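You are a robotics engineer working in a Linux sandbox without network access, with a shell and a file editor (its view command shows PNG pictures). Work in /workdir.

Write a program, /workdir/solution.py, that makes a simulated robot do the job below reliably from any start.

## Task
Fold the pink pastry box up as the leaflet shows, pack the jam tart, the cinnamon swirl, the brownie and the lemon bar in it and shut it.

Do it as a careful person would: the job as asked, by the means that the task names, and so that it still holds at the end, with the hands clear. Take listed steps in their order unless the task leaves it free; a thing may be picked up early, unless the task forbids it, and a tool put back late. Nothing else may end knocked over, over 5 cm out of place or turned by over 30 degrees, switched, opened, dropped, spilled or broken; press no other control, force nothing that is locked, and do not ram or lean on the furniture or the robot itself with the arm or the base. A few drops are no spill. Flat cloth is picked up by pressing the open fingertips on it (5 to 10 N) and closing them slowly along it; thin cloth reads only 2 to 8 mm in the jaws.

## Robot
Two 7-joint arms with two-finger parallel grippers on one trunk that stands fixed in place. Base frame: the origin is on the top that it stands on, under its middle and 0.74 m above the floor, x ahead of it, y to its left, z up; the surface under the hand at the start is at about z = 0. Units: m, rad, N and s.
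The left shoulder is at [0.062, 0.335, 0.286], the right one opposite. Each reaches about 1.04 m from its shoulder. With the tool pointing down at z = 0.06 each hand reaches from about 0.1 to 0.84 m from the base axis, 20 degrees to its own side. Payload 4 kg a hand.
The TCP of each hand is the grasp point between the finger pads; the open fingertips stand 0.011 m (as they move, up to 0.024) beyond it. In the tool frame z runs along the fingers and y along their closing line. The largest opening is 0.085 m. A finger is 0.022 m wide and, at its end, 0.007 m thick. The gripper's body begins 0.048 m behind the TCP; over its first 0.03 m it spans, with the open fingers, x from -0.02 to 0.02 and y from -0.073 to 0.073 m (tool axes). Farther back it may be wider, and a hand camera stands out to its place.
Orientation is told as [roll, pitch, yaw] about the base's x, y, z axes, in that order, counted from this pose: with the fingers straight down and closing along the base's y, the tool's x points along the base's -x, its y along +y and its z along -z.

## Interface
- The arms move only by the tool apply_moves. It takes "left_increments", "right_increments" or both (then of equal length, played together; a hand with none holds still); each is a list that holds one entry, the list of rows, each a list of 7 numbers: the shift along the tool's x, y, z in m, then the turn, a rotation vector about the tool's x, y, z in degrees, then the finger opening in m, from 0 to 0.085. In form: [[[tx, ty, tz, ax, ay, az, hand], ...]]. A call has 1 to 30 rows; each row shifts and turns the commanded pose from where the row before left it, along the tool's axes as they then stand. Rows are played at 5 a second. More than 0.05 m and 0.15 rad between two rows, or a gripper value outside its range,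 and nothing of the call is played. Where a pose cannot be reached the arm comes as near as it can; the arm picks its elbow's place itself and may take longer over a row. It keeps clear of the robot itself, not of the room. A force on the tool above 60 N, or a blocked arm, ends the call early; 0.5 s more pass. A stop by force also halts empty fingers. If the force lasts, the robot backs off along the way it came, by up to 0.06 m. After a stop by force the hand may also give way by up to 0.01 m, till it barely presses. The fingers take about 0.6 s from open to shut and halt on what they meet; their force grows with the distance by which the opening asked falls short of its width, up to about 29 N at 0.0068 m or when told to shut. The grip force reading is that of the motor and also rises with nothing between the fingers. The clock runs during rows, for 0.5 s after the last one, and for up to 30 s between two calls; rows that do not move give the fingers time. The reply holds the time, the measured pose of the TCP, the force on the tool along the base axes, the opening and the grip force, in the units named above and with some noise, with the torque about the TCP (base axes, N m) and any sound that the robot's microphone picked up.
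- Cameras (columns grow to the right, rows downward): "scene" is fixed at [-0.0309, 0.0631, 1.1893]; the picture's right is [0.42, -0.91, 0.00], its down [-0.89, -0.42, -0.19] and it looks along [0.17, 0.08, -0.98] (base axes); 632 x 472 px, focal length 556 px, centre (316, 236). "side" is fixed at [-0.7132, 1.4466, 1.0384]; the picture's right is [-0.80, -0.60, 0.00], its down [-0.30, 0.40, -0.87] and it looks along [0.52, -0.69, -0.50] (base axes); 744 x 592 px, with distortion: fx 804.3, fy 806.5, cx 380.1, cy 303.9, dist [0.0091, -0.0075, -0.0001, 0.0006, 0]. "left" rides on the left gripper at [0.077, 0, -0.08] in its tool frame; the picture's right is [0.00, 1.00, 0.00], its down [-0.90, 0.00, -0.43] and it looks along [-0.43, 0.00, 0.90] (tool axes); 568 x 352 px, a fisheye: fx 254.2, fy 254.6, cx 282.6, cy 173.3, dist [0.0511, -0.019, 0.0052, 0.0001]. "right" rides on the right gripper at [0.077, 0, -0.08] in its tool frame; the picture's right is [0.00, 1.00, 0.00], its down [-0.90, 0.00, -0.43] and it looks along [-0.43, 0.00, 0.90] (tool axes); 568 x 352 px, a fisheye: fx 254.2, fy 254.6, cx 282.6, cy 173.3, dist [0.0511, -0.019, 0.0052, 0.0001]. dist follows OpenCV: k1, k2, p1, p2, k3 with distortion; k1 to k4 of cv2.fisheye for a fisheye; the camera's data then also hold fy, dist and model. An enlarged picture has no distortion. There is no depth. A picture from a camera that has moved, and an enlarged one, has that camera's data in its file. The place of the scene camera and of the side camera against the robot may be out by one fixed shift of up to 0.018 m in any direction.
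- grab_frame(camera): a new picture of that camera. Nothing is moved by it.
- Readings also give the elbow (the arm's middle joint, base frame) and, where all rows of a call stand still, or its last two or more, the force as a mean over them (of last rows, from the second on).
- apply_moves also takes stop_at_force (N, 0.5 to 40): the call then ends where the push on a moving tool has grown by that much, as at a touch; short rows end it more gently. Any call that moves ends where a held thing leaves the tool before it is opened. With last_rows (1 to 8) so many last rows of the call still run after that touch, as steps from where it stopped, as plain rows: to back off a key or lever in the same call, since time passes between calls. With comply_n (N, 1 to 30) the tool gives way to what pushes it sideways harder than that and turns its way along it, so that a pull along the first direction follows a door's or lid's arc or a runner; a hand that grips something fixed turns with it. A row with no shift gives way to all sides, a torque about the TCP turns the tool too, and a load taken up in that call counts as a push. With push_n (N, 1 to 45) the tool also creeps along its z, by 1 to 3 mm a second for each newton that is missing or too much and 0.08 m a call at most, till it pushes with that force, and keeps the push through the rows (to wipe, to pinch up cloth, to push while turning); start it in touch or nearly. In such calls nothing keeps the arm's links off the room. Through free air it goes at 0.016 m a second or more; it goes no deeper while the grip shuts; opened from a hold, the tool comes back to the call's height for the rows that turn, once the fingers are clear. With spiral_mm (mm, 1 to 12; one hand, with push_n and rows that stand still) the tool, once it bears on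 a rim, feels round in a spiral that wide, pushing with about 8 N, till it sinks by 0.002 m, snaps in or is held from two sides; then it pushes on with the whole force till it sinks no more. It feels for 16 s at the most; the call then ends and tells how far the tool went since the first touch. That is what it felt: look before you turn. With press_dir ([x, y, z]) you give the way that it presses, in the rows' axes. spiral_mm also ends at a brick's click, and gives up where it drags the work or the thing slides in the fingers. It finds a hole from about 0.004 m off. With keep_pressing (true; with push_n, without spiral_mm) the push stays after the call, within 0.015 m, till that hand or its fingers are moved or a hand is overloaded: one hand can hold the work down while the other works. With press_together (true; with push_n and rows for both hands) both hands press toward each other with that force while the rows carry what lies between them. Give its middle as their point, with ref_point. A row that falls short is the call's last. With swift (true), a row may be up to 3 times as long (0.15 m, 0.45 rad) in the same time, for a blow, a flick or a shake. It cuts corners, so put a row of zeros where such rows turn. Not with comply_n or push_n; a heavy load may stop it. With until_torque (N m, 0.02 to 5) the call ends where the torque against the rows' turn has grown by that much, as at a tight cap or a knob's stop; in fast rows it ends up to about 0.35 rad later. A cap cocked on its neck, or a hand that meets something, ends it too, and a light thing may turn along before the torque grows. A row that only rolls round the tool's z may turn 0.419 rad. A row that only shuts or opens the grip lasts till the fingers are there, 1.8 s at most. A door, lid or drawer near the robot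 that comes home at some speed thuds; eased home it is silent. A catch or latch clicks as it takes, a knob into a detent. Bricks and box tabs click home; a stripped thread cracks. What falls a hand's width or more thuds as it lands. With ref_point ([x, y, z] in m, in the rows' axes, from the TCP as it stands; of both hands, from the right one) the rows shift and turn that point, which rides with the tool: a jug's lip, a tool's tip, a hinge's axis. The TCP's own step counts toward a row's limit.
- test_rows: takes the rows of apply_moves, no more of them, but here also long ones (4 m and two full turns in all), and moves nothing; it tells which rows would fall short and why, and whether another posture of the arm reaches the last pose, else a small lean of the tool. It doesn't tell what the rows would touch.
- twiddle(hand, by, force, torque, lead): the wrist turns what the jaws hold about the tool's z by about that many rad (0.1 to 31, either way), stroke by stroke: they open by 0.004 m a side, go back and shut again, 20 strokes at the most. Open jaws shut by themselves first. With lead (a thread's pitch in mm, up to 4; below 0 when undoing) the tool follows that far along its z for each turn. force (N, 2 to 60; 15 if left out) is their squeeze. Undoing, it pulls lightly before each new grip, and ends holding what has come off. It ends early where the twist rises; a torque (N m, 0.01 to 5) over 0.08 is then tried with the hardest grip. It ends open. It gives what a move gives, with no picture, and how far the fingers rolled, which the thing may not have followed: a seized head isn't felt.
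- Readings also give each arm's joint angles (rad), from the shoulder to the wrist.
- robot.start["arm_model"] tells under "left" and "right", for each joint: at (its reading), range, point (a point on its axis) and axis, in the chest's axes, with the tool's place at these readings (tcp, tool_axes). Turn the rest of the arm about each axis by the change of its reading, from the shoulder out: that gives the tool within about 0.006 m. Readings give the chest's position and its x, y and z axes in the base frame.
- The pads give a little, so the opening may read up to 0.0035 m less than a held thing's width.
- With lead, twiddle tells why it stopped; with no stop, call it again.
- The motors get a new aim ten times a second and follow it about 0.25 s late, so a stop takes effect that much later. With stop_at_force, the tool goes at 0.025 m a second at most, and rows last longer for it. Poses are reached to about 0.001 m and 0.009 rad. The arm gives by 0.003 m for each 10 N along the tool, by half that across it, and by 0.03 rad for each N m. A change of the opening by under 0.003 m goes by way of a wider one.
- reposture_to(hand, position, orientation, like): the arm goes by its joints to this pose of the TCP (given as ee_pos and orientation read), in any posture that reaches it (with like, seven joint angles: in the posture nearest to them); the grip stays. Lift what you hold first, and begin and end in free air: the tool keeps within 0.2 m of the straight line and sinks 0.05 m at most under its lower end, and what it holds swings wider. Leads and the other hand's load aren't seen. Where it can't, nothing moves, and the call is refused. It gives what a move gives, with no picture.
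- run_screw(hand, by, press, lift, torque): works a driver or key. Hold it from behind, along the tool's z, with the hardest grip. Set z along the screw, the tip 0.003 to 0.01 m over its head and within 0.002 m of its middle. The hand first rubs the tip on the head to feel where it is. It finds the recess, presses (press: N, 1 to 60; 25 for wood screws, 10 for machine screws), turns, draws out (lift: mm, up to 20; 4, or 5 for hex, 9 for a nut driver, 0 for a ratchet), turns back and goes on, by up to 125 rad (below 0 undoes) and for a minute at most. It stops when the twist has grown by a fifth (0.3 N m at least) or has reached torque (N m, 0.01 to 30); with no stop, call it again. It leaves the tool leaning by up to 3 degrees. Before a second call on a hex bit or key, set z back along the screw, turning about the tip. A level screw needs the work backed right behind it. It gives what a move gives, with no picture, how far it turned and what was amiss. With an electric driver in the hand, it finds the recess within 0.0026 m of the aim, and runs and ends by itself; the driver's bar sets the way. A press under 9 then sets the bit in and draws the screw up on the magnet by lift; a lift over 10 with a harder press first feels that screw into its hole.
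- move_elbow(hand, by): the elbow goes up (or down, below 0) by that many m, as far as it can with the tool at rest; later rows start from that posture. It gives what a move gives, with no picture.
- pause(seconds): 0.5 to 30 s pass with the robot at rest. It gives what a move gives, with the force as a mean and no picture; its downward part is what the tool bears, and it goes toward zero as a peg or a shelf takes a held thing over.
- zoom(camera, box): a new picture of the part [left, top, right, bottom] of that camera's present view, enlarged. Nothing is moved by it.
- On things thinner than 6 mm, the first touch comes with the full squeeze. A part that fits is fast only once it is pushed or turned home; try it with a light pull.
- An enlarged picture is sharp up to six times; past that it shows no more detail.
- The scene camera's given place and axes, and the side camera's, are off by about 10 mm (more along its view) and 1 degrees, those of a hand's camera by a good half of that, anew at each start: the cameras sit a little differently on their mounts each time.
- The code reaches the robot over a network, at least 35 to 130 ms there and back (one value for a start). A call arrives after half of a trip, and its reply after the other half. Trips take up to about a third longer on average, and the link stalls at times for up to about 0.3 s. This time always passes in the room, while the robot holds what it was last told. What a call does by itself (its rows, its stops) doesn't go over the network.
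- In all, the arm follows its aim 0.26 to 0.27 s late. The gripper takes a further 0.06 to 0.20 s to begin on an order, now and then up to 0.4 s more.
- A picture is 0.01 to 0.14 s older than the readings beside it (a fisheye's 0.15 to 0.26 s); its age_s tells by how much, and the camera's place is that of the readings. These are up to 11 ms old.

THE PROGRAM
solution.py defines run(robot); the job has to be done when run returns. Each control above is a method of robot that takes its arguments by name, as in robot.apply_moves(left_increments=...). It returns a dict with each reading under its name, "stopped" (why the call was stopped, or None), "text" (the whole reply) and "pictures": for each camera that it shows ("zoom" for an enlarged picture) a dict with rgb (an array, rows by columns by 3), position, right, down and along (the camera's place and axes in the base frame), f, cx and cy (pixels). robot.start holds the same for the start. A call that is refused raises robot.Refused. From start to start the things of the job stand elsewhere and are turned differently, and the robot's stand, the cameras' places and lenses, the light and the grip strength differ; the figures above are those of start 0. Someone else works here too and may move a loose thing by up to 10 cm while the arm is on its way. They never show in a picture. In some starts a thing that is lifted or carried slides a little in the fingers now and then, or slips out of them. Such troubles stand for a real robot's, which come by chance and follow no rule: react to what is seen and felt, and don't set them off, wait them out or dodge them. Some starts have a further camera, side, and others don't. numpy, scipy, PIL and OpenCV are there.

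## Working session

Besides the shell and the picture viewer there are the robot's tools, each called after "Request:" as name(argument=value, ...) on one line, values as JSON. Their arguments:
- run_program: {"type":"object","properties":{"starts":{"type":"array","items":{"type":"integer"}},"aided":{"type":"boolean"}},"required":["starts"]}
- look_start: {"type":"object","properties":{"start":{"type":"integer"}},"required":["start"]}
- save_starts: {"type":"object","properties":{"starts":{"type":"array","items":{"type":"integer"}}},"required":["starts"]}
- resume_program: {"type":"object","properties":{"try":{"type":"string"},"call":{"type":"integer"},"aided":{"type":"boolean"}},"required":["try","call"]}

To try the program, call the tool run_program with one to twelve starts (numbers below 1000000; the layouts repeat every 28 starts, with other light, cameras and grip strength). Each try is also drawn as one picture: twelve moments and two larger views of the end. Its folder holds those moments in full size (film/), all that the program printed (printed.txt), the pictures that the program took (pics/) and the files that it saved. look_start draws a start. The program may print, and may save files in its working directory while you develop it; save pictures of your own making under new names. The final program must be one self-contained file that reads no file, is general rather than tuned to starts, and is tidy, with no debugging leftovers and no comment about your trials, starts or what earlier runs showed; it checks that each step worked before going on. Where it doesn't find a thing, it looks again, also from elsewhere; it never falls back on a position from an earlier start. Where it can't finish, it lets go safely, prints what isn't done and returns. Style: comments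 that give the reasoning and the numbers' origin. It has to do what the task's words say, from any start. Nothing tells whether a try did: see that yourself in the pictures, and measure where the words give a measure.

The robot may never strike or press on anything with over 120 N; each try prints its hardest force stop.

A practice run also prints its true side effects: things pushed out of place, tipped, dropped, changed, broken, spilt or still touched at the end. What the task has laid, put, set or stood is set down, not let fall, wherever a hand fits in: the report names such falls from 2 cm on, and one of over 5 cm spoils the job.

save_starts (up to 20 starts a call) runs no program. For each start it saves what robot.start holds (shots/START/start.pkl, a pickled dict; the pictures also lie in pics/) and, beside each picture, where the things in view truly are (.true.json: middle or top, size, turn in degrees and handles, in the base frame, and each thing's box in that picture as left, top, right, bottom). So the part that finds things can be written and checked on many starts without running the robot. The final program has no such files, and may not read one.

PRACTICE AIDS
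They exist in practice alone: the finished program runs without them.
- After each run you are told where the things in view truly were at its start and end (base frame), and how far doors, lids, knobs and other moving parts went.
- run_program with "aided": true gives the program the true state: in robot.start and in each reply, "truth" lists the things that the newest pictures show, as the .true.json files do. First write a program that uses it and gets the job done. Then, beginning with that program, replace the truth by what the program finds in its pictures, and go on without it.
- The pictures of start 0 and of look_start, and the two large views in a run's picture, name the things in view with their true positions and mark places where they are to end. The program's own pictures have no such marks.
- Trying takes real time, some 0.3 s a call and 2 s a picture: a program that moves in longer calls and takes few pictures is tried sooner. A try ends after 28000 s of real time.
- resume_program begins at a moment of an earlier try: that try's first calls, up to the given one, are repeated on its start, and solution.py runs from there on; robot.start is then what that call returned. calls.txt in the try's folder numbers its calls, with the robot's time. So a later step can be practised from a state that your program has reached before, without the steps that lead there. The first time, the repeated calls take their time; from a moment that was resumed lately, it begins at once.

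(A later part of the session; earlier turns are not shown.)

```bash
cd /workdir && cat src/b_view.py
```

```text
# ---------------------------------------------------------------------------- pictures

def ramp(value, low, high):
    return np.clip((value - low) / (high - low), 0, 1)


class View:
    """A picture with its camera and with maps of the colours that matter."""

    # The table's wood as log(red / green) and log(blue / green) under white light. It fills
    # much of every picture, so it serves as the grey card that takes out the colour cast.
    WOOD = np.array([0.235, -0.33])

    def __init__(self, picture, side, mount, laden=False):
        self.picture, self.side, self.mount, self.laden = picture, side, mount, laden
        logs = np.log(np.asarray(picture["rgb"], np.float32)[..., :3] + 4)
        red, blue = logs[..., 0] - logs[..., 1], logs[..., 2] - logs[..., 1]
        light = logs.mean(-1)
        woody = (abs(red - self.WOOD[0]) < 0.15) & (abs(blue - self.WOOD[1]) < 0.17) & (light > 3.7)
        cast, self.level = np.zeros(2), 4.6
        if woody.mean() > 0.03:
            cast = np.array([np.median(red[woody]), np.median(blue[woody])]) - self.WOOD
            self.level = np.median(light[woody])
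        self.red, self.blue = red - np.float32(cast[0]), blue - np.float32(cast[1])
        self.light = light - np.float32(self.level)
        # Hues of nearly black pixels are noise. The grippers are about as dark as a deep shadow.
        coloured, self.lit = ramp(self.light, -1.7, -1.4), ramp(self.light, -1.1, -0.8)
        # red + blue is about 0 for wood and greys, 0.2 for glaring and 0.45 for shaded pink.
        self.pink = (ramp(self.red + self.blue, 0.03, 0.4) * ramp(self.blue, -0.12, -0.02)
                     * ramp(self.red, 0.9, 0.75) * coloured)   # jam is redder
        self.wood = (ramp(self.red - self.blue, 0.3, 0.42) * ramp(self.red + self.blue, 0.16, 0.08)
                     * ramp(self.red, 0.08, 0.15) * ramp(self.blue, -0.62, -0.52) * coloured)
        self.slate = (ramp(self.red, 0.12, 0.06) * ramp(abs(self.blue), 0.25, 0.15)
                      * ramp(self.light, 0.1, -0.1) * self.lit)

    def pastry_colours(self):
        """Maps of each pastry's telling colour, and of anything that may be part of a pastry."""
        red, blue, light = self.red, self.blue, self.light
        colours = {
            "lemon bar": ramp(blue, -0.7, -0.9) * ramp(red, 0.36, 0.28),
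            "jam tart": ramp(red, 0.5, 0.75) * ramp(blue, -0.4, -0.25),
            "cinnamon swirl": ramp(red, 0.29, 0.34) * ramp(red, 0.7, 0.6) * ramp(blue, -0.38, -0.46),
            "brownie": (ramp(red, 0.14, 0.2) * ramp(red, 0.5, 0.42) * ramp(light, -0.25, -0.38)
                        * ramp(blue, -0.33, -0.25) * ramp(blue, 0.02, -0.05)),
        }
        colours["any"] = np.maximum(ramp(red, 0.06, 0.18) * (1 - self.pink), colours["jam tart"])
        return colours

    def pose(self, mount=None):
        """The camera's place and axes (rows), corrected by how it sits on its mount."""
        mount = self.mount if mount is None else mount
        axes = np.array([self.picture[key] for key in ("right", "down", "along")], float)
        return 1000 * np.asarray(self.picture["position"]) + mount[:3] @ axes, rotation(mount[3:]) @ axes

    def pixel(self, points, mount=None):
        """Array column and row of base frame points; far outside for points out of view."""
        eye, axes = self.pose(mount)
        x, y, z = np.moveaxis((points - eye) @ axes.T, -1, 0)
        lens = self.picture
        off = np.hypot(x, y) + 1e-9
        angle = np.arctan2(off, z)
        k = np.append(lens.get("dist", []), np.zeros(5))
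        if lens.get("model") == "fisheye":
            radius, seen = angle * np.polyval([k[3], k[2], k[1], k[0], 1], angle ** 2), angle < 1.08
        else:
            slope = np.tan(np.minimum(angle, 1))
            radius, seen = slope * np.polyval([k[4], k[1], k[0], 1], slope ** 2), angle < 0.8
        spot = np.stack([lens["cx"] - 0.5 + lens["f"] * radius * x / off,
                         lens["cy"] - 0.5 + lens.get("fy", lens["f"]) * radius * y / off], -1)
        return np.where(seen[..., None], spot, -1e3)

    def inside(self, spots, border=0):
        rows, columns = self.pink.shape
        return ((spots > border) & (spots < np.array([columns, rows]) - 1 - border)).all(-1)

    @staticmethod
    def sample(image, spots):
        return ndimage.map_coordinates(image, [spots[..., 1], spots[..., 0]], order=1)


class Map:
    """A grid of square cells on a level plane; rows run along x and columns along y."""

    def __init__(self, low, high, cell):
        self.low, self.cell = np.array(low, float), cell
        axes = [np.arange(a, b, cell) for a, b in zip(low, high)]
        self.xy = np.stack(np.meshgrid(*axes, indexing="ij"), -1)

    def spots(self, view, height):
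        return view.pixel(np.dstack([self.xy, np.full(self.xy.shape[:2], height)]))

    def drawn(self, polygons):
        image = np.zeros(self.xy.shape[:2], np.uint8)
        for corners in polygons:
            cells = (corners[:, :2] - self.low) / self.cell
            cv2.fillPoly(image, [np.round(16 * cells[:, ::-1]).astype(np.int32)], 1, shift=4)
        return image.astype(np.float32)

    def match(self, polygons, yaws, within, around, rim):
        """Best place (x, y, yaw) of a shape, and its two mean scores there: that of the image
        within, taken inside the shape, and of the image around, on a rim outside it."""
        half = self.cell * np.ceil((max(length(p[:, :2]).max() for p in polygons) + rim) / self.cell)
        stamp = Map((-half, -half), (half + self.cell / 2,) * 2, self.cell)
        best = (-np.inf,)
        for yaw in yaws:
            shape = stamp.drawn([turned(p, yaw) for p in polygons])
            ring = (ndimage.distance_transform_edt(shape == 0) * self.cell <= rim) - shape
            scores = [cv2.filter2D(image.astype(np.float32), -1, mask / mask.sum(),
                                   borderType=cv2.BORDER_CONSTANT)
                      for image, mask in ((within, shape), (around, ring))]
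            total = scores[0] + scores[1]
            at = np.unravel_index(total.argmax(), total.shape)
            if total[at] > best[0]:
                best = (total[at], np.append(self.xy[at], yaw), scores[0][at], scores[1][at])
        return best[1:]


class Tracker:
    """Kalman filter over the box's place, its fold angles and the two hand cameras' mounts.

    The card's cut edges show where pink ends: against the table, or at the grey corrugation
    of the edge itself. Since the blank's size is known, a few pictures from different hand
    poses also tell how the cameras sit, which the brief gives only to some 6 mm and 0.6 deg.
    """

    PLACE, FOLDS = slice(0, 3), slice(3, 3 + len(NAMES))
    MOUNT = {"left": slice(FOLDS.stop, FOLDS.stop + 6), "right": slice(FOLDS.stop + 6, FOLDS.stop + 12)}

    def __init__(self):
        self.state = np.zeros(self.MOUNT["right"].stop)
        self.cover = np.diag(np.square([10, 10, 3] + [0.01] * len(NAMES) + [6, 6, 8, 0.7, 0.7, 0.7] * 2))
        self.loose = np.zeros(len(self.state), bool)

    @property
    def place(self):
        return self.state[self.PLACE].copy()

    @property
    def angles(self):
        return self.state[self.FOLDS].copy()

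    def angle(self, name):
        return self.angles[INDEX[name]]

    def mount(self, side):
        """A live window on the state, so that pictures taken earlier profit as it improves."""
        return self.state[self.MOUNT[side]]

    def _reset(self, index, value, spread):
        self.state[index] = value
        self.cover[index, :] = self.cover[:, index] = 0
        self.cover[index, index] = spread ** 2

    def expect_place(self, place, spread):
        """The box has been handled, which may also have bent the folds that are not locked."""
        for index, sigma in enumerate((spread, spread, spread / 2)):
            self._reset(index, place[index], sigma)
        self.cover += np.diag(2.5 ** 2 * self.loose)

    def expect_angles(self, angles, spread):
        for name, angle in angles.items():
            self._reset(self.FOLDS.start + INDEX[name], angle, spread)
            self.loose[self.FOLDS.start + INDEX[name]] = spread > 1

    def _spots(self, view, state, chosen, face):
        spins, shifts = panel_frames(state[self.PLACE], state[self.FOLDS])
        owner = OWNER[chosen]
        points = np.einsum("nij,nj->ni", spins[owner], BORDER[chosen] + face[:, None] * UP)
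        return view.pixel(points + shifts[owner], state[self.MOUNT[view.side]])

    def _edges(self, view, state):
        """The border samples that should show as an end of pink: their numbers, the face of the
        card that is turned to the camera, their pixels and outward normals in the picture."""
        mount = state[self.MOUNT[view.side]]
        frames = panel_frames(state[self.PLACE], state[self.FOLDS])
        spins, eye = frames[0][OWNER], view.pose(mount)[0]
        points, outward, tangent = (np.einsum("nij,nj->ni", spins, v) for v in (BORDER, OUTWARD, TANGENT))
        points += frames[1][OWNER]
        face = np.sign(((eye - points) * spins[:, :, 2]).sum(1)) * CARD / 2
        points += face[:, None] * spins[:, :, 2]
        rays = points - eye
        across = np.cross(rays, tangent)
        across *= (np.sign((across * outward).sum(1)) / (length(across) + 1e-9))[:, None]
        # About 3 pixels to either side, the model must show card within, and nothing nearer.
        aside = across * length(rays)[:, None] * 3 / view.picture["f"]
        within, beyond = (first_hit(frames, eye, rays + s * aside) for s in (-1, 1))
        clear = first_hit(frames, eye, rays) > 1 - 4 / length(rays)
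        spots = view.pixel(points, mount)
        # Against other card, only a cut edge that is turned to the camera shows.
        flutes = CUT & ((outward * rays).sum(1) < -0.5 * length(rays)) & (beyond > 1 + 6 / length(rays))
        good = clear & (within > 0.92) & np.isfinite(within) & (flutes | np.isinf(beyond)) & view.inside(spots, 6)
        normals = view.pixel(points + aside / 3, mount) - spots
        chosen = np.flatnonzero(good)
        return chosen, face[chosen], spots[chosen], (normals / (length(normals)[:, None] + 1e-9))[chosen]

    @staticmethod
    def _falls(view, spots, normals, reach):
        """Offset and strength of the clearest fall in pinkness near each spot."""
        steps = np.arange(-reach - 1.5, reach + 1.51, 0.5)
        lines = spots[:, None] + steps[:, None] * normals[:, None]
        sideways = normals[:, None, ::-1] * [1, -1]
        profile = sum(view.sample(view.pink, lines + s * sideways) for s in (-1.5, 0, 1.5)) / 3
        fall = profile[:, :-4] - profile[:, 4:]
        steps = steps[2:-2]
        peak = (fall * (1 - 0.3 * abs(steps) / reach))[:, 1:-1].argmax(1) + 1
        before, top, after = (fall[np.arange(len(fall)), peak + k] for k in (-1, 0, 1))
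        shift = np.clip((after - before) / (2 * np.maximum(2 * top - before - after, 1e-3)), -1, 1)
        # A hand in front of the card also ends the pink, but neither table nor card comes after.
        beyond = spots + (steps[peak] + 4)[:, None] * normals
        return steps[peak] + 0.5 * shift, top * (view.sample(view.wood + view.pink, beyond) > 0.35)

    def _fit(self, view, reaches):
        """Take in one picture, unless it shows too few of the expected edges. Returns how many
        it shows, less half of those that it should show and does not."""
        state, prior = self.state.copy(), np.linalg.inv(self.cover)
        for reach in reaches:
            chosen, face, spots, normals = self._edges(view, state)
            if len(chosen) < 30:
                return 0
            offset, strength = self._falls(view, spots, normals, reach)
            # Samples that crowd on the same few pixels share one vote.
            vote = 1 / ramp(length(spots - spots[:, None]), 5, 0).sum(1)
            slopes = np.zeros((len(chosen), len(state) + 1))
            for index in np.r_[:self.FOLDS.stop, self.MOUNT[view.side]]:
                if self.cover[index, index] > 1e-3:
                    moved = state.copy()
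                    moved[index] += 0.05
                    slopes[:, index] = ((self._spots(view, moved, chosen, face) - spots) * normals).sum(1) / 0.05
            slopes[abs(slopes) > 100] = 0
            slopes[:, -1] = 1   # blur moves all edges outward alike, by a fraction of a pixel
            step = np.zeros(len(state) + 1)
            for scale in (reach / 2, reach / 3, max(reach / 5, 0.6)):
                miss = offset - slopes @ step
                # Neighbouring samples err together, so each counts as if good to 1.5 pixels.
                weight = vote * ramp(strength, 0.12, 0.3) / (1 + (miss / scale) ** 2) ** 2 / 1.5 ** 2
                known = slopes.T @ (weight[:, None] * slopes) + np.diag(np.append(0 * state, 4))
                known[:-1, :-1] += prior
                pull = slopes.T @ (weight * offset) + np.append(prior @ (self.state - state), 0)
                step = np.linalg.solve(known, pull)
            state += step[:-1]
        shown = (strength > 0.18) & (abs(offset - slopes @ step) < 1.3)
        unhidden = np.min([view.sample(view.wood + view.pink, spots + s * normals) for s in (-4, 4)], 0) > 0.35
        found, missing = vote[shown].sum(), vote[~shown & unhidden].sum()
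        if found < max(12, 0.7 * missing):
            return 0
        self.state[:] = state
        self.cover = np.linalg.inv(known)[:-1, :-1]
        return found - missing / 2

    def _silhouette(self, view):
        """The panels' corners, cast on the table along the camera's rays."""
        eye = view.pose()[0]
        corners = [piece.corners @ spin.T + shift
                   for piece, spin, shift in zip(PIECES, *panel_frames(self.place, self.angles))]
        return [eye + (c - eye) * eye[2] / np.maximum(eye[2] - c[:, 2:], 20) for c in corners]

    def _belied(self, view):
        """The area, in square cm, in which a picture contradicts the estimate: card that juts out
        of its silhouette, or table within. Pastries can pass for wood, in the box or in the hand."""
        grid, panels = Map(self.place[:2] - 400, self.place[:2] + 400, 2.5), self._silhouette(view)
        spots, card = grid.spots(view, 0), grid.drawn(panels) > 0
        pink = (view.sample(view.pink, spots) > 0.4) & (view.sample(view.lit, spots) > 0.9)
        jutting = ndimage.binary_propagation(card, mask=pink | card) & ~ndimage.binary_dilation(card, iterations=2)
        bare = (view.sample(view.wood, spots) > 0.6) & ndimage.binary_erosion(card, iterations=2)
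        bare &= ~ndimage.binary_dilation(grid.drawn(panels[:1]), iterations=8) & (not view.laden)
        return ndimage.binary_opening(jutting | bare).sum() * grid.cell ** 2 / 100

    def _seek(self, views, grid, yaws):
        """Put the estimate where the silhouette matches best; several views need a flat blank."""
        pink = wood = 0
        for view in views:
            spots = grid.spots(view, 0)
            pink, wood = pink + view.sample(view.pink, spots), wood + view.sample(view.wood, spots)
        evidence = (pink - wood) / (pink + wood + 0.3)
        # The silhouette changes a little with the place, hence the second round.
        for _ in range(2):
            panels = [local(corners, self.place) for corners in self._silhouette(views[0])]
            self.expect_place(grid.match(panels, yaws, evidence, -evidence, 25)[0], 8)
            yaws = self.place[2] + np.arange(-6, 7, 2)

    def explain(self, views, guesses=({},), search=None):
        """Fit each guess at the fold angles to the pictures, and go on with the one that accounts
        for most edges; the first wins a tie. With search = (grid, yaws), the box is sought there.
        If every guess is belied by more than a thumb's area, nothing is changed."""
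        best = (0, None)
        for rank, angles in enumerate(guesses):
            trial = copy.deepcopy(self)
            trial.expect_angles(angles, 6)
            if search:
                trial._seek(views, *search)
            edges = sum(trial._fit(view, (9, 6, 4, 2.5, 2) if search else (7, 4, 2.5, 2)) for view in views)
            belied = np.median([trial._belied(view) for view in views])
            score = edges - 2 * belied - 4 * (rank > 0)
            if belied < 12 and score > best[0]:
                best = (score, trial)
        if best[1]:
            self.state[:], self.cover, self.loose = best[1].state, best[1].cover, best[1].loose
        return best[1] is not None
```

```bash
cd /workdir && cat src/c_room.py src/d_arm.py
```

```text
# ---------------------------------------------------------------------------- the room

SLATE = rectangle(170, 190)
SLATE_TOP = 8.0
PASTRY_HEIGHT = 18.0
SHOULDERS = {"left": np.array([62.0, 335, 286]), "right": np.array([62.0, -335, 286])}


class Room:
    """Whatever stands on or by the table: for each kind, its height and a map of the distance
    to its footprint. A place counts as taken until a picture has shown bare table there."""

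    GRID = Map((-300, -1000), (900, 1000), 5)
    CLUTTER_HEIGHT = 270   # the leaflet's stand is the tallest loose thing
    ROBOT = ("mast", "mast foot", "arm feet")   # flat card slides under these

    def __init__(self):
        xy = self.GRID.xy
        feet = np.min([length(xy - shoulder[:2]) for shoulder in SHOULDERS.values()], 0)
        self.obstacles = {
            "mast": (length(xy) - 25, np.inf),
            "mast foot": (length(xy - [10, 0]) - 60, 90),
            "arm feet": (feet - 55, 300),
            "clutter": (np.full(xy.shape[:2], -50.0), self.CLUTTER_HEIGHT),
        }
        self.slate, self.easel = None, np.zeros(xy.shape[:2])

    def _distances(self, taken):
        return self.GRID.cell * (ndimage.distance_transform_edt(~taken) - ndimage.distance_transform_edt(taken))

    def learn(self, views, card):
        """Map the table from survey pictures; card lists the outlines of the blank's panels."""
        grid = self.GRID
        spots = [grid.spots(view, 0) for view in views]
        bare = np.max([ndimage.uniform_filter(v.sample(v.wood, s), 3) for v, s in zip(views, spots)], 0) > 0.6
        grey = np.max([v.sample(v.slate, s) for v, s in zip(views, spots)], 0) * ~bare
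        blank = ndimage.binary_dilation(grid.drawn(card), iterations=2)
        parts = ndimage.label(ndimage.binary_opening(bare, iterations=2) | blank)[0]
        free = parts == np.bincount(parts[blank]).argmax()
        corners = cv2.boxPoints(cv2.minAreaRect(grid.xy[free].astype(np.float32)))
        grey *= grid.drawn([corners])   # the floor is grey too
        slate, within, around = grid.match([SLATE], np.arange(0, 180, 3), (grey - (bare | blank)) / 2, free, 25)
        if within < 0.1 or around < 0.5:
            raise Trouble("the slate is not in sight")
        self.move_slate(slate)
        free |= self.obstacles["slate"][0] < 20
        # The table stands against a wall, which is taken to rise from its far edge.
        a, b = sorted(corners[np.argsort(corners[:, 0])[2:]], key=lambda corner: corner[1])
        self.obstacles["wall"] = ((grid.xy - a) @ heading(bearing(b - a) + 90), np.inf)
        # A panel's width of card may overhang the near edge.
        self.obstacles["near edge"] = (grid.xy[..., 0] - np.sort(corners[:, 0])[1] + WALL, CARD)
        # The robot hides the strip that it stands on, and has entries of its own.
        free |= (grid.xy[..., 0] < 90) | (self.obstacles["arm feet"][0] < 50)
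        self.set_clutter(ndimage.binary_opening(~free, iterations=2))

    def set_clutter(self, taken):
        """The leaflet's easel faces the robot and leans back by 33 degrees, so in front of it the
        gap grows with the height. Two thirds of that are counted on."""
        distances = self._distances(taken)
        facing = -ndimage.gaussian_filter(distances, 1.5, order=(1, 0)) / self.GRID.cell
        self.obstacles["clutter"], self.easel = (distances, self.CLUTTER_HEIGHT), 0.43 * ramp(facing, 0.3, 1)

    def move_slate(self, place):
        self.slate = place
        taken = self.GRID.drawn([placed(SLATE, place)]) > 0
        self.obstacles["slate"] = (self._distances(taken), SLATE_TOP + PASTRY_HEIGHT)

    def gaps(self, points):
        """For each kind of obstacle, how far the points are from it; below 0 inside."""
        cells = np.round((points[..., :2] - self.GRID.low) / self.GRID.cell).astype(int)
        cells = np.ravel_multi_index(np.moveaxis(cells, -1, 0), self.GRID.xy.shape[:2], mode="clip")
        for kind, (distances, height) in self.obstacles.items():
            aside, above = distances.ravel()[cells], np.maximum(points[..., 2] - height, 0)
            if kind == "clutter":
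                aside = aside + self.easel.ravel()[cells] * np.minimum(points[..., 2], height)
            yield kind, np.where(above > 0, np.hypot(np.maximum(aside, 0), above), aside)


class Pastry:
    """A pastry's shape and looks, and its slot in the box.

    The outline's x is the way that the hand faces, so the jaws close across its width. The
    four slots were laid out to leave the most room between pastries, walls and opening
    fingers when they are filled in order, and to keep clear of the flap that tucks in at the
    front. Each slot faces so that a hand that leans back leans away from the walls.
    """

    def __init__(self, name, size, slot):
        self.name, self.slot, self.width = name, slot, size[-1]
        self.round = len(size) == 1
        self.outline = self.width / 2 * heading(np.arange(0, 360, 15)) if self.round else rectangle(*size)
        self.place, self.foot, self.seen = None, SLATE_TOP, False

    def locate(self, views, centre, radius, foot, cell=1.0):
        """Seek it within radius of centre, standing at the height foot. Seen at half its height,
        its top and its bottom stick out alike to either side, whatever the view."""
        grid = Map(centre[:2] - radius - 45, centre[:2] + radius + 45, cell)
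        own, cake, seen = 0, 0, 0
        for view in views:
            spots = grid.spots(view, foot + PASTRY_HEIGHT / 2)
            colours = view.pastry_colours()
            weight = view.sample(view.lit, spots)
            own = own + weight * view.sample(colours[self.name], spots)
            cake = cake + weight * view.sample(colours["any"], spots)
            seen = seen + weight
        own, cake = own / (seen + 0.05), cake / (seen + 0.05)
        yaws = [0] if self.round else np.arange(0, 180, 3 * cell)
        place, within, around = grid.match([self.outline], yaws, own + cake, -cake, 8)
        found = within > 1.0 and within + around > 0.6
        if found:
            self.place, self.foot, self.seen = place, foot, True
        return found


def order_of_packing():
    return [Pastry("brownie", (50, 40), (-43, -12, -15)), Pastry("lemon bar", (54, 34), (15, -15, -15)),
            Pastry("cinnamon swirl", (50,), (-25, 34, 100)), Pastry("jam tart", (51,), (34, 29, 43))]


# ---------------------------------------------------------------------------- the arms

# A hand's pose is six numbers: the TCP; the way it faces, which is away from its camera; how
# far it leans back, toward the camera; and the opening of its fingers.
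X, Y, Z, YAW, LEAN, GRIP = range(6)
FINGER_HALF_WIDTH = 11.0
UPPER_ARM, FOREARM, WRIST_TO_TCP = 421.0, 314.0, 310.0   # from the robot's arm model

# The hand as balls, from its outline in pictures: x, y and z in the tool frame, the radius, and
# how far y grows with the opening.
HAND_BALLS = np.array(
    [(0, side * y, z, radius, side * share) for side in (1, -1) for y, z, radius, share in
     ((2, 11, 13, 0.5), (16, -21, 16, 0.35), (30, -41, 18, 0.3), (44, -63, 19, 0.14), (26, -85, 22, 0))]
    + [(x, y, z, radius, 0) for x, y, z, radius in
       ((-32, 0, -102, 25), (77, 0, -99, 24), (50, 22, -151, 31), (50, -22, -151, 31), (0, 0, -130, 41),
        (0, 0, -170, 41), (0, 0, -210, 42), (0, 0, -250, 46), (0, 0, -WRIST_TO_TCP, 58))])
HAND = slice(0, len(HAND_BALLS))
LINKS = slice(len(HAND_BALLS), None)
RADII = np.concatenate([HAND_BALLS[:, 3], [52, 52, 62, 58, 58, 58]])


def overhang(grip):
    """How far the fingertips stand beyond the TCP: they swing on an arc, from 24 shut to 11."""
    return 24 - 53 * (1 - np.sqrt(1 - (np.maximum(grip / 2 - 5, 0) / 57) ** 2))


def tool_axes(poses):
    """The tool's x, y and z as the columns of a matrix."""
    (c, s), (upright, tilt) = (np.moveaxis(heading(poses[..., k]), -1, 0) for k in (YAW, LEAN))
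    rows = [(-c * upright, -s, c * tilt), (-s * upright, c, s * tilt), (-tilt, 0 * c, -upright)]
    return np.stack([np.stack(row, -1) for row in rows], -2)


def fingertip(point, face, lean=0, grip=0, ahead=0):
    """The pose that has the fingers' end at point, or a spot so far ahead of its middle."""
    pose = np.array([*point, face, lean, grip], float)
    pose[:3] -= tool_axes(pose) @ (-ahead, 0, overhang(grip))
    return pose


def front_edge(point, face, lean=0):
    return fingertip(point, face, lean, ahead=FINGER_HALF_WIDTH)


def changed(poses, index, value):
    poses = np.array(poses, float)
    poses[..., index] = value
    return poses


def in_base(poses, place):
    """Poses told in the box frame, for a box that stands at place."""
    out = placed(poses, place)
    out[..., YAW] += np.asarray(place)[..., 2]
    return out


def flipped(poses):
    """The same fingers in the same place, with the camera on their other side."""
    return np.asarray(poses) * [1, 1, 1, 1, -1, 1] + [0, 0, 0, 180, 0, 0]


def hand_balls(poses):
    centres = HAND_BALLS[:, :3] + (poses[..., GRIP, None] * HAND_BALLS[:, 4])[..., None] * [0, 1, 0]
    return poses[..., None, :3] + centres @ np.swapaxes(tool_axes(poses), -1, -2)


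def gap_between(balls, others, part=slice(None)):
    """The least gap between a part of one arm and the other; the links may be left out of both."""
    radii = RADII[:balls.shape[-2]]
    apart = length(balls[..., part, None, :] - others[..., None, :, :])
    return (apart - radii[part, None] - radii).min((-2, -1))


class Link:
    """The robot, with its latest readings and a count of the clicks that it has heard."""

    def __init__(self, robot):
        self.robot, self.readings, self.clicks = robot, robot.start, 0

    def call(self, control, **arguments):
        try:
            reply = getattr(self.robot, control)(**arguments)
        except self.robot.Refused as refusal:
            raise Trouble(f"{control} was refused: {refusal}") from refusal
        if "left_ee_pos" in reply:
            self.readings = reply
        self.clicks += str(reply.get("heard", "")).count("click")
        return reply

    def wait(self, seconds):
        self.call("pause", seconds=seconds)


class Arm:
    """One arm. Its yaw is kept unwrapped, because the last joint cannot go all the way round."""

    def __init__(self, link, side):
        self.link, self.side, self.shoulder = link, side, SHOULDERS[side]
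        self.pose = np.append(1000 * self.read("ee_pos"), [0, 0, min(85, 1000 * self.read("gripper_width"))])
        roll = np.degrees(self.read("joint angles")[6]) * (1 if side == "right" else -1)
        self.pose[YAW] = bearing(self.pose[:3] - self.shoulder) + 180 + roll
        self.sync()

    def read(self, key):
        return np.array(self.link.readings[f"{self.side}_{key}"], float)

    def sync(self):
        """Take the measured pose for the commanded one. Rows are relative, so the two drift
        apart through stops and pushes; in free air and at rest this makes rows exact again."""
        angles = self.read("orientation")
        self.axes = Rotation.from_euler("xyz", angles).as_matrix() * [-1, 1, -1]
        yaw = self.pose[YAW] + wrap(np.degrees(angles[2]) - self.pose[YAW])
        self.pose = np.array([*1000 * self.read("ee_pos"), yaw, -np.degrees(angles[1]), self.pose[GRIP]])

    def tip(self, ahead=0):
        """Where the fingers' end is, as measured."""
        return 1000 * self.read("ee_pos") + self.axes @ (-ahead, 0, overhang(self.pose[GRIP]))

    def jaws(self):
        return 1000 * float(self.read("gripper_width"))

    # -- the arm's shape and limits

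    def to_wrist(self, poses):
        return poses[..., :3] - WRIST_TO_TCP * tool_axes(poses)[..., 2] - self.shoulder

    def roll(self, poses):
        """The yaw counted from the arm's own direction; the last joint spans 5 to 355 of it."""
        return poses[..., YAW] - bearing(self.to_wrist(poses))

    def wound(self, poses):
        """A run of poses, turned by as many full turns as bring its first into the joint's range."""
        poses = np.array(poses, float)
        poses[..., YAW] -= 360 * np.floor(self.roll(poses[..., :1, :]) / 360)
        return poses

    def balls(self, poses, elbow=None):
        """Centres of the balls that cover hand and arm; the elbow as high as it goes, if not given."""
        hand = hand_balls(poses)
        wrist = hand[..., -1, :]
        if elbow is None:
            span = length(wrist - self.shoulder)[..., None]
            way = (wrist - self.shoulder) / span
            along = np.minimum((span ** 2 + UPPER_ARM ** 2 - FOREARM ** 2) / (2 * span), UPPER_ARM)
            upward = UP - way * way[..., 2:]
            upward /= length(upward)[..., None]
            elbow = self.shoulder + along * way + np.sqrt(UPPER_ARM ** 2 - along ** 2) * upward
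        links = [wrist + t * (elbow - wrist) for t in (0.35, 0.67, 1)]
        links += [elbow + t * (self.shoulder - elbow) for t in (0.22, 0.44, 0.66)]
        return np.concatenate([hand, np.stack(links, -2)], -2)

    def present_balls(self):
        return self.balls(self.pose, 1000 * self.read("elbow"))

    def slack(self, poses, room, over_slate=False):
        """What is left, in mm or degrees, of reach, of roll and of the gap to the room. The
        elbow's stops keep the wrist 245 to 735 from the shoulder. The robot steers its links
        round its own body, so for that only the hand is tested."""
        span, roll, balls = length(self.to_wrist(poses)), self.roll(poses), self.balls(poses)
        gaps = [(gap - RADII)[..., slice(None) if kind in ("wall", "clutter") else HAND].min(-1)
                for kind, gap in room.gaps(balls) if not (over_slate and kind == "slate")]
        return np.stack([np.minimum(span - 252, 722 - span), np.minimum(roll - 15, 345 - roll),
                         np.min(gaps, 0) - 5], -1)

    # -- moving

    def rows(self, poses):
        rows, place, axes = [], self.pose[:3], self.axes
        for pose, after in zip(poses, tool_axes(np.array(poses))):
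            turn = np.degrees(Rotation.from_matrix(axes.T @ after).as_rotvec())
            rows.append([*((pose[:3] - place) @ axes / 1000).tolist(), *turn.tolist(), float(pose[GRIP]) / 1000])
            place, axes = pose[:3], after
        return {f"{self.side}_increments": [rows]}

    def rehearse(self, poses):
        """Ask the robot, which knows its joints and its body better than the balls here do."""
        if "every row is in reach" not in self.link.call("test_rows", **self.rows(poses))["text"]:
            raise OutOfReach(f"the {self.side} arm would fall short")

    def line(self, poses, step):
        """Rows' worth of poses along straight lines through poses, each turned the short way."""
        path = [self.pose]
        for pose in poses:
            start, move = path[-1], pose - path[-1]
            move[YAW] = wrap(move[YAW])
            count = int(np.ceil(max(length(move[:3]) / step, length(move[3:5]) / 7.5, 1e-6)))
            path += [start + move * k / count for k in range(1, count + 1)]
        return path[1:]

    def play(self, path, push=None, **options):
        """Play one pose a row, pushing with the force vector push. False if a force stopped it."""
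        for first in range(0, len(path), 30):
            part = path[first:first + 30]
            if push is not None:
                options.update(push_n=float(length(push)), press_dir=(push @ self.axes / length(push)).tolist())
            reply = self.link.call("apply_moves", **self.rows(part), **options)
            self.pose, self.axes = np.array(part[-1]), tool_axes(part[-1])
            short = "out of reach" in reply["text"]
            if short or reply["stopped"] or push is not None:
                self.pose[YAW] = part[len(part) // 2][YAW]
                self.sync()
            if short:
                raise OutOfReach(f"the {self.side} arm fell short")
            if reply["stopped"]:
                return False
        return True

    def go(self, *poses, step=48, guard=None, settle=False):
        """Move through poses. With guard, a push of so many newtons is taken for a mishap."""
        path = self.line(poses, step)
        path += path[-1:] * (2 if settle else 0)
        if not self.play(path, **({"stop_at_force": guard} if guard else {})):
            raise Trouble(f"the {self.side} hand met something")
        if settle:
            self.sync()

    def feel(self, shift, force):
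        """Creep along shift, at 10 mm a second; True if the hand was stopped by force."""
        return not self.play(self.line([self.pose + np.append(shift, [0, 0, 0])], 2), stop_at_force=force)

    def touch_down(self, height):
        """Land the fingertip on a surface at about that height. So light a threshold is now and
        then tripped by noise; a real obstacle trips it again in the same place."""
        for _ in range(5):
            self.feel(UP * (height - 4 - self.tip()[2]), 3)
            lowest = min(self.tip(side * FINGER_HALF_WIDTH)[2] for side in (-1, 1))
            if lowest < height + 1:
                return
        if lowest > height + 3:
            raise Trouble(f"the {self.side} hand landed on something")

    def press(self, force, keep=False):
        if not self.play([self.pose] * 6, push=-force * UP, **({"keep_pressing": True} if keep else {})):
            raise Trouble(f"the {self.side} hand was overloaded")

    def set_jaws(self, grip):
        self.play([changed(self.pose, GRIP, grip)])

    def rise(self, height):
        """Go straight up. Leaving card that both fingers touched stops the call once."""
        goal = changed(self.pose, Z, max(height, self.pose[Z]))
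        self.play(self.line([goal], 48))
        self.go(goal, settle=True)
```

```bash
cd /workdir && cat src/e_plan.py
```

```text
# ---------------------------------------------------------------------------- planning

HOVER = 150.0   # TCP height from which a hand clears the box's walls and its camera sees the box
HIGH = 380.0    # TCP height from which a hand clears the leaflet
CAMERA_SETBACK = 77.0

# An option is one way to do something, in the box frame: an arm and its poses; the runs of poses,
# each with a cost, that the other arm may keep step with; the fold angles that the card passes through;
# a cost of its own; and whatever its maker needs to recognise it.
Option = collections.namedtuple("Option", "arm poses holds angles cost tag")


def strain(slack, comfort):
    """A cost that is 0 with comfort to spare, grows as the slack is used up, then is infinite."""
    cost = np.where(slack < 0, np.inf, 200 * np.maximum(0, 1 - slack / comfort) ** 2)
    return cost.sum(-1)


def cheapest_ways(free, weight, steps, start, ring=False):
    """Dijkstra's search over the free cells of a grid, which are numbered in their order. steps
    has the cost of a step along each axis; with ring, the last axis joins up. Returns each
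    cell's cost from start, and its predecessor."""
    number = np.where(free, free.cumsum().reshape(free.shape) - 1, -1)
    number = np.pad(number, [(0, 1)] * (free.ndim - 1) + [(0, 0 if ring else 1)], constant_values=-1)
    edges = []
    for move in itertools.product((-1, 0, 1), repeat=free.ndim):
        beside = np.roll(number, move, range(free.ndim))
        pairs = (number >= 0) & (beside >= 0) & (0 < np.count_nonzero(move) <= 2)
        edges.append((number[pairs], beside[pairs], weight[beside[pairs]] * length(np.multiply(move, steps))))
    sources, targets, costs = (np.concatenate(column) for column in zip(*edges))
    graph = coo_matrix((costs, (sources, targets)), (len(weight),) * 2).tocsr()
    return dijkstra(graph, indices=start, return_predecessors=True)


def way_to(cell, before):
    way = [cell]
    while before[way[0]] >= 0:
        way.insert(0, before[way[0]])
    return way


def wall_grip(u, v, face):
    # At this height the pads hold the wall's upper 30 mm, and the tips stay above the pastries.
    return np.array([u, v, 47, face, 0, 30.0])


class Planner:
    """Finds routes for the hands, and places and routes for the box."""

    COMFORT = np.array([70, 35, 35])   # of reach, roll and gap, as in Arm.slack
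    STEPS = np.array([20, 20, 10])     # of the grid of box places
    TRIP = 100                         # the cost of moving the box at all

    def __init__(self, room, box, arms):
        self.room, self.box, self.arms = room, box, arms
        self.failed = []

    def other(self, arm):
        return self.arms[1 - self.arms.index(arm)]

    def hand_route(self, arm, goal):
        """Poses that lead to goal clear of the room and the other arm, or None. The way is sought
        on a grid of place, height and roll, never lower than its ends, and then pulled straight.
        Near its ends it may be as tight as they are."""
        start, goal, still = arm.pose, arm.wound([goal])[0], self.other(arm).present_balls()

        def slack(poses):
            apart = gap_between(arm.balls(poses), still) - 25
            return np.concatenate([arm.slack(poses, self.room) - [10, 0, 10], apart[..., None]], -1)

        tight = np.minimum(slack(np.array([start, goal])) - 4, 0)

        def clear(a, b):
            poses = np.linspace(a, b, 3 + int(length((b - a)[:4]) / 15))
            near = ramp(length(poses[:, None, :4] - [start[:4], goal[:4]]), 200, 60)
            return (slack(poses) >= (near[..., None] * tight).min(1)).all()

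        route = [start, goal]
        if not clear(start, goal):
            low = min(start[Z], goal[Z], HIGH)
            axes = (np.arange(120, 541, 35), np.arange(-680, 681, 40), (low, (low + HIGH) / 2, HIGH),
                    np.arange(30, 331, 25), [0], [goal[GRIP]])
            nodes = np.stack(np.meshgrid(*axes, indexing="ij"), -1)[..., 0, 0, :].astype(float)
            nodes[..., YAW] += bearing(nodes[..., :3] - arm.shoulder)
            free = np.array([(slack(part) > 8).all(-1) for part in nodes])
            nodes = nodes[free]
            ends = [next((i for i in length(nodes[:, :4] - end[:4]).argsort()[:60] if clear(end, nodes[i])), None)
                    for end in (start, goal)]
            if None in ends:
                return None
            cost, before = cheapest_ways(free, np.ones(len(nodes)), (1, 1, 2, 1), ends[0])
            if np.isinf(cost[ends[1]]):
                return None
            rest, route = [*nodes[way_to(ends[1], before)], goal], [start]
            while rest:
                skip = next((k for k in range(len(rest) - 1, 0, -1) if clear(route[-1], rest[k])), 0)
                route.append(rest[skip])
                rest = rest[skip + 1:]
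        # No stretch may turn by half a turn, or the hand would take it the other way.
        return np.vstack([np.linspace(a, b, 2 + int(abs(b - a)[YAW] / 150))[1:] for a, b in zip(route, route[1:])])

    def viewpoint(self, spot, target, height, used):
        """An arm and a pose that bring a camera above spot, with target in the picture. The
        camera sees little of what lies behind it. Yaws that were used before are avoided."""
        offsets = np.arange(-150, 151, 30)
        x, y, yaw = (axis.ravel() for axis in np.meshgrid(offsets, offsets, np.arange(0, 360, 20)))
        camera = spot[:2] + np.c_[x, y]
        behind = ((camera - target[:2]) * heading(yaw)).sum(1)
        cost = 2 * np.hypot(x, y) + 4 * np.maximum(behind, 0) + sum(300 * (abs(wrap(yaw - a)) < 60) for a in used)
        choices = []
        for arm in self.arms:
            poses = np.c_[camera + CAMERA_SETBACK * heading(yaw), 0 * x + height, yaw, 0 * x, 0 * x + arm.pose[GRIP]]
            poses = arm.wound(poses[:, None])[:, 0]
            total = cost + strain(arm.slack(poses, self.room), self.COMFORT) + length((poses - arm.pose)[:, :4]) / 4
            total += 60 * (gap_between(arm.balls(poses), self.other(arm).present_balls()) < 25)
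            choices.append((total.min(), arm, poses[total.argmin()]))
        cost, arm, pose = min(choices, key=lambda choice: choice[0])
        if np.isinf(cost):
            raise Trouble("no camera can be brought there")
        return arm, pose

    def grips(self):
        """The ways to take hold of the box by a wall that stands."""
        walls = [(sign * 81.5, 0, 90) for sign, name in ((1, "right side"), (-1, "left side"))
                 if self.box.angle(name) > 60]
        if self.box.angle("inner wall") > 80:
            walls.append((0, -64.5, 0))
        return [(arm, wall_grip(u, v, face + turn)) for arm in self.arms for u, v, face in walls for turn in (0, 180)]

    def hover_height(self):
        return max(HOVER, border_points(self.box.place, self.box.angles)[:, 2].max() + 60)

    def from_above(self, pose):
        return np.array([pose, changed(pose, Z, self.hover_height())])

    def slack(self, arm, poses, places):
        """An arm's least slack over a run of poses of the box frame, for each place of the box."""
        return arm.slack(arm.wound(in_base(poses, places[:, None])), self.room).min(1)

    def intrusion(self, places, margin, angles, under_robot=True):
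        """For each place and each kind of obstacle, how much of the card comes within margin."""
        outline = border_points((0, 0, 0), angles)[CUT][::3]
        counts = outline[:, 2] > (4 if under_robot else -np.inf)
        parts = [[(np.maximum(margin - gap, 0) * (counts if kind in Room.ROBOT else 1)).sum(-1)
                  for kind, gap in self.room.gaps(placed(outline, part[:, None]))]
                 for part in np.array_split(places, len(places) // 3000 + 1)]
        return np.hstack(parts).T

    def box_routes(self):
        """The places that the box can be slid to, the cost of getting there, and each one's
        predecessor. A flat blank cannot be gripped, and so not turned. A box that starts on or
        under something may move, but only so that it is never deeper in."""
        here, angles, grips = self.box.place, self.box.angles, self.grips()
        axes = [np.arange(np.ceil((low - at) / step), (high - at) / step)
                for low, high, at, step in zip((60, -520), (540, 520), here, self.STEPS)]
        axes = [np.union1d(axis, [0]) for axis in axes] + [np.arange(36 if grips else 1)]
        cells = np.stack(np.meshgrid(*axes, indexing="ij"), -1)
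        places, start = here + cells * self.STEPS, (cells == 0).all(-1)
        depth = self.intrusion(places.reshape(-1, 3), 10, angles)
        free = (depth <= 1.1 * depth[start.ravel()]).all(1).reshape(start.shape)
        if grips:
            free[free] = np.any([(self.slack(arm, self.from_above(grip), places[free]) > 10).all(-1) for arm, grip in grips], 0)
        free |= start
        weight = 1 + self.intrusion(places[free], 20, angles, under_robot=False).sum(1) ** 0.5 / 8
        cost, before = cheapest_ways(free, weight, (2, 2, 2.5), start[free].argmax(), ring=bool(grips))
        return places[free], np.where(cost > 0, cost + self.TRIP, np.inf), before

    def best_at(self, options, places, trip, spare):
        """The cheapest way, among options and places: cost, option, run of holds, place's number."""
        for place in self.failed:
            trip = trip + 300 * ((length((places - place)[:, :2]) < 50) & (abs(wrap(places[:, 2] - place[2])) < 25))
        best = (np.inf,)
        for option in options:
            cost, other = trip + option.cost, self.other(option.arm)
            live = np.flatnonzero(cost < best[0])
            # The places are tried in batches, cheapest first, as long as one may still win.
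            for batch in np.array_split(live[cost[live].argsort()], len(live) // 400 + 1):
                batch = batch[cost[batch] < best[0]]
                cost[batch] += strain(self.slack(option.arm, option.poses, places[batch]) - spare, self.COMFORT)
                cost[batch] += np.where(self.intrusion(places[batch], 4 + spare, option.angles).any(1), np.inf, 0)
                for extra, hold in option.holds:
                    batch = batch[cost[batch] < best[0]]
                    total = cost[batch] + extra
                    if hold is not None:
                        total += strain(self.slack(other, np.unique(hold, axis=0), places[batch]) - spare, self.COMFORT)
                        # The fold has seen to the gap between the hands; here the links count.
                        live = total < best[0]
                        a, b = (arm.balls(in_base(poses, places[batch[live], None]))
                                for arm, poses in ((option.arm, option.poses), (other, hold)))
                        apart = np.minimum(gap_between(a, b, LINKS), gap_between(b, a, LINKS)).min(1, keepdims=True)
                        total[live] += strain(apart - spare, 45)
                    if total.min(initial=np.inf) < best[0]:
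                        best = (total.min(), option, hold, batch[total.argmin()])
        return best

    def choose(self, options):
        """The best option, its run of holds, and the box's route: one place if it can stay."""
        here = self.box.place[None]
        stay = self.best_at(options, here, np.zeros(1), 0)
        if stay[0] < self.TRIP:
            return *stay[1:3], here
        places, trip, before = self.box_routes()
        trip += 3 * self.intrusion(places, 25, self.box.angles, under_robot=False).sum(1) ** 0.5
        # A new place must be roomier than the present one need be, for the box never lands just so.
        move = self.best_at(options, places, np.where(trip < stay[0], trip, np.inf), 6)
        if np.isinf(min(stay[0], move[0])):
            raise Trouble("there is no place on the table where the arms can do it")
        if stay[0] <= move[0]:
            return *stay[1:3], here
        route = places[way_to(move[3], before)]
        route[:, 2] = route[0, 2] + np.append(0, np.cumsum(wrap(np.diff(route[:, 2]))))
        return *move[1:3], route

    def leg(self, route):
        """The grip that takes the box farthest along a route: arm, poses of the hand, places."""
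        def reach(grip):
            arm, pose = grip
            runs = arm.wound(in_base(self.from_above(pose)[:, None], route))
            slack = arm.slack(runs, self.room).min(0)
            count = np.append((slack > 0).all(-1), False).argmin()
            return count, -strain(slack[:count], self.COMFORT).max(initial=0)

        arm, pose = max(self.grips(), key=reach)
        count = reach((arm, pose))[0]
        if count < 2:
            raise Trouble("no hand can take the box along its route")
        return arm, pose, route[:count]

    def stroke(self, route):
        """How to drag the flat blank along the start of a route: arm, two poses, and whether the
        slate lies on the card. The finger pulls in line with what resists, so as not to turn it."""
        here = route[0]
        card = border_points(here, self.box.angles)
        under = dict(self.room.gaps(card))["slate"] < 5
        shift = (route[min(len(route) - 1, 2 if under.any() else 6)] - here)[:2]
        across = heading(bearing(shift) + 90)
        resisting = card[under if under.any() else CUT, :2].mean(0)
        options = []
        for arm, u, v, face in itertools.product(self.arms, (-50, 0, 50), range(-40, 221, 20), range(0, 360, 60)):
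            pose = in_base(fingertip((u, v, CARD), face), here)
            # The finger slips on the card for about a fifth of its way.
            poses = arm.wound([pose, pose + np.append(1.2 * shift, np.zeros(4))])
            offline = abs((pose[:2] - resisting) @ across) * (4 if under.any() else 1)
            options.append((strain(arm.slack(poses, self.room).min(0), self.COMFORT) + offline + abs(u) / 5, arm, poses))
        cost, arm, poses = min(options, key=lambda option: option[0])
        if np.isinf(cost):
            raise Trouble("no hand reaches the blank")
        return arm, poses, under.any()
```

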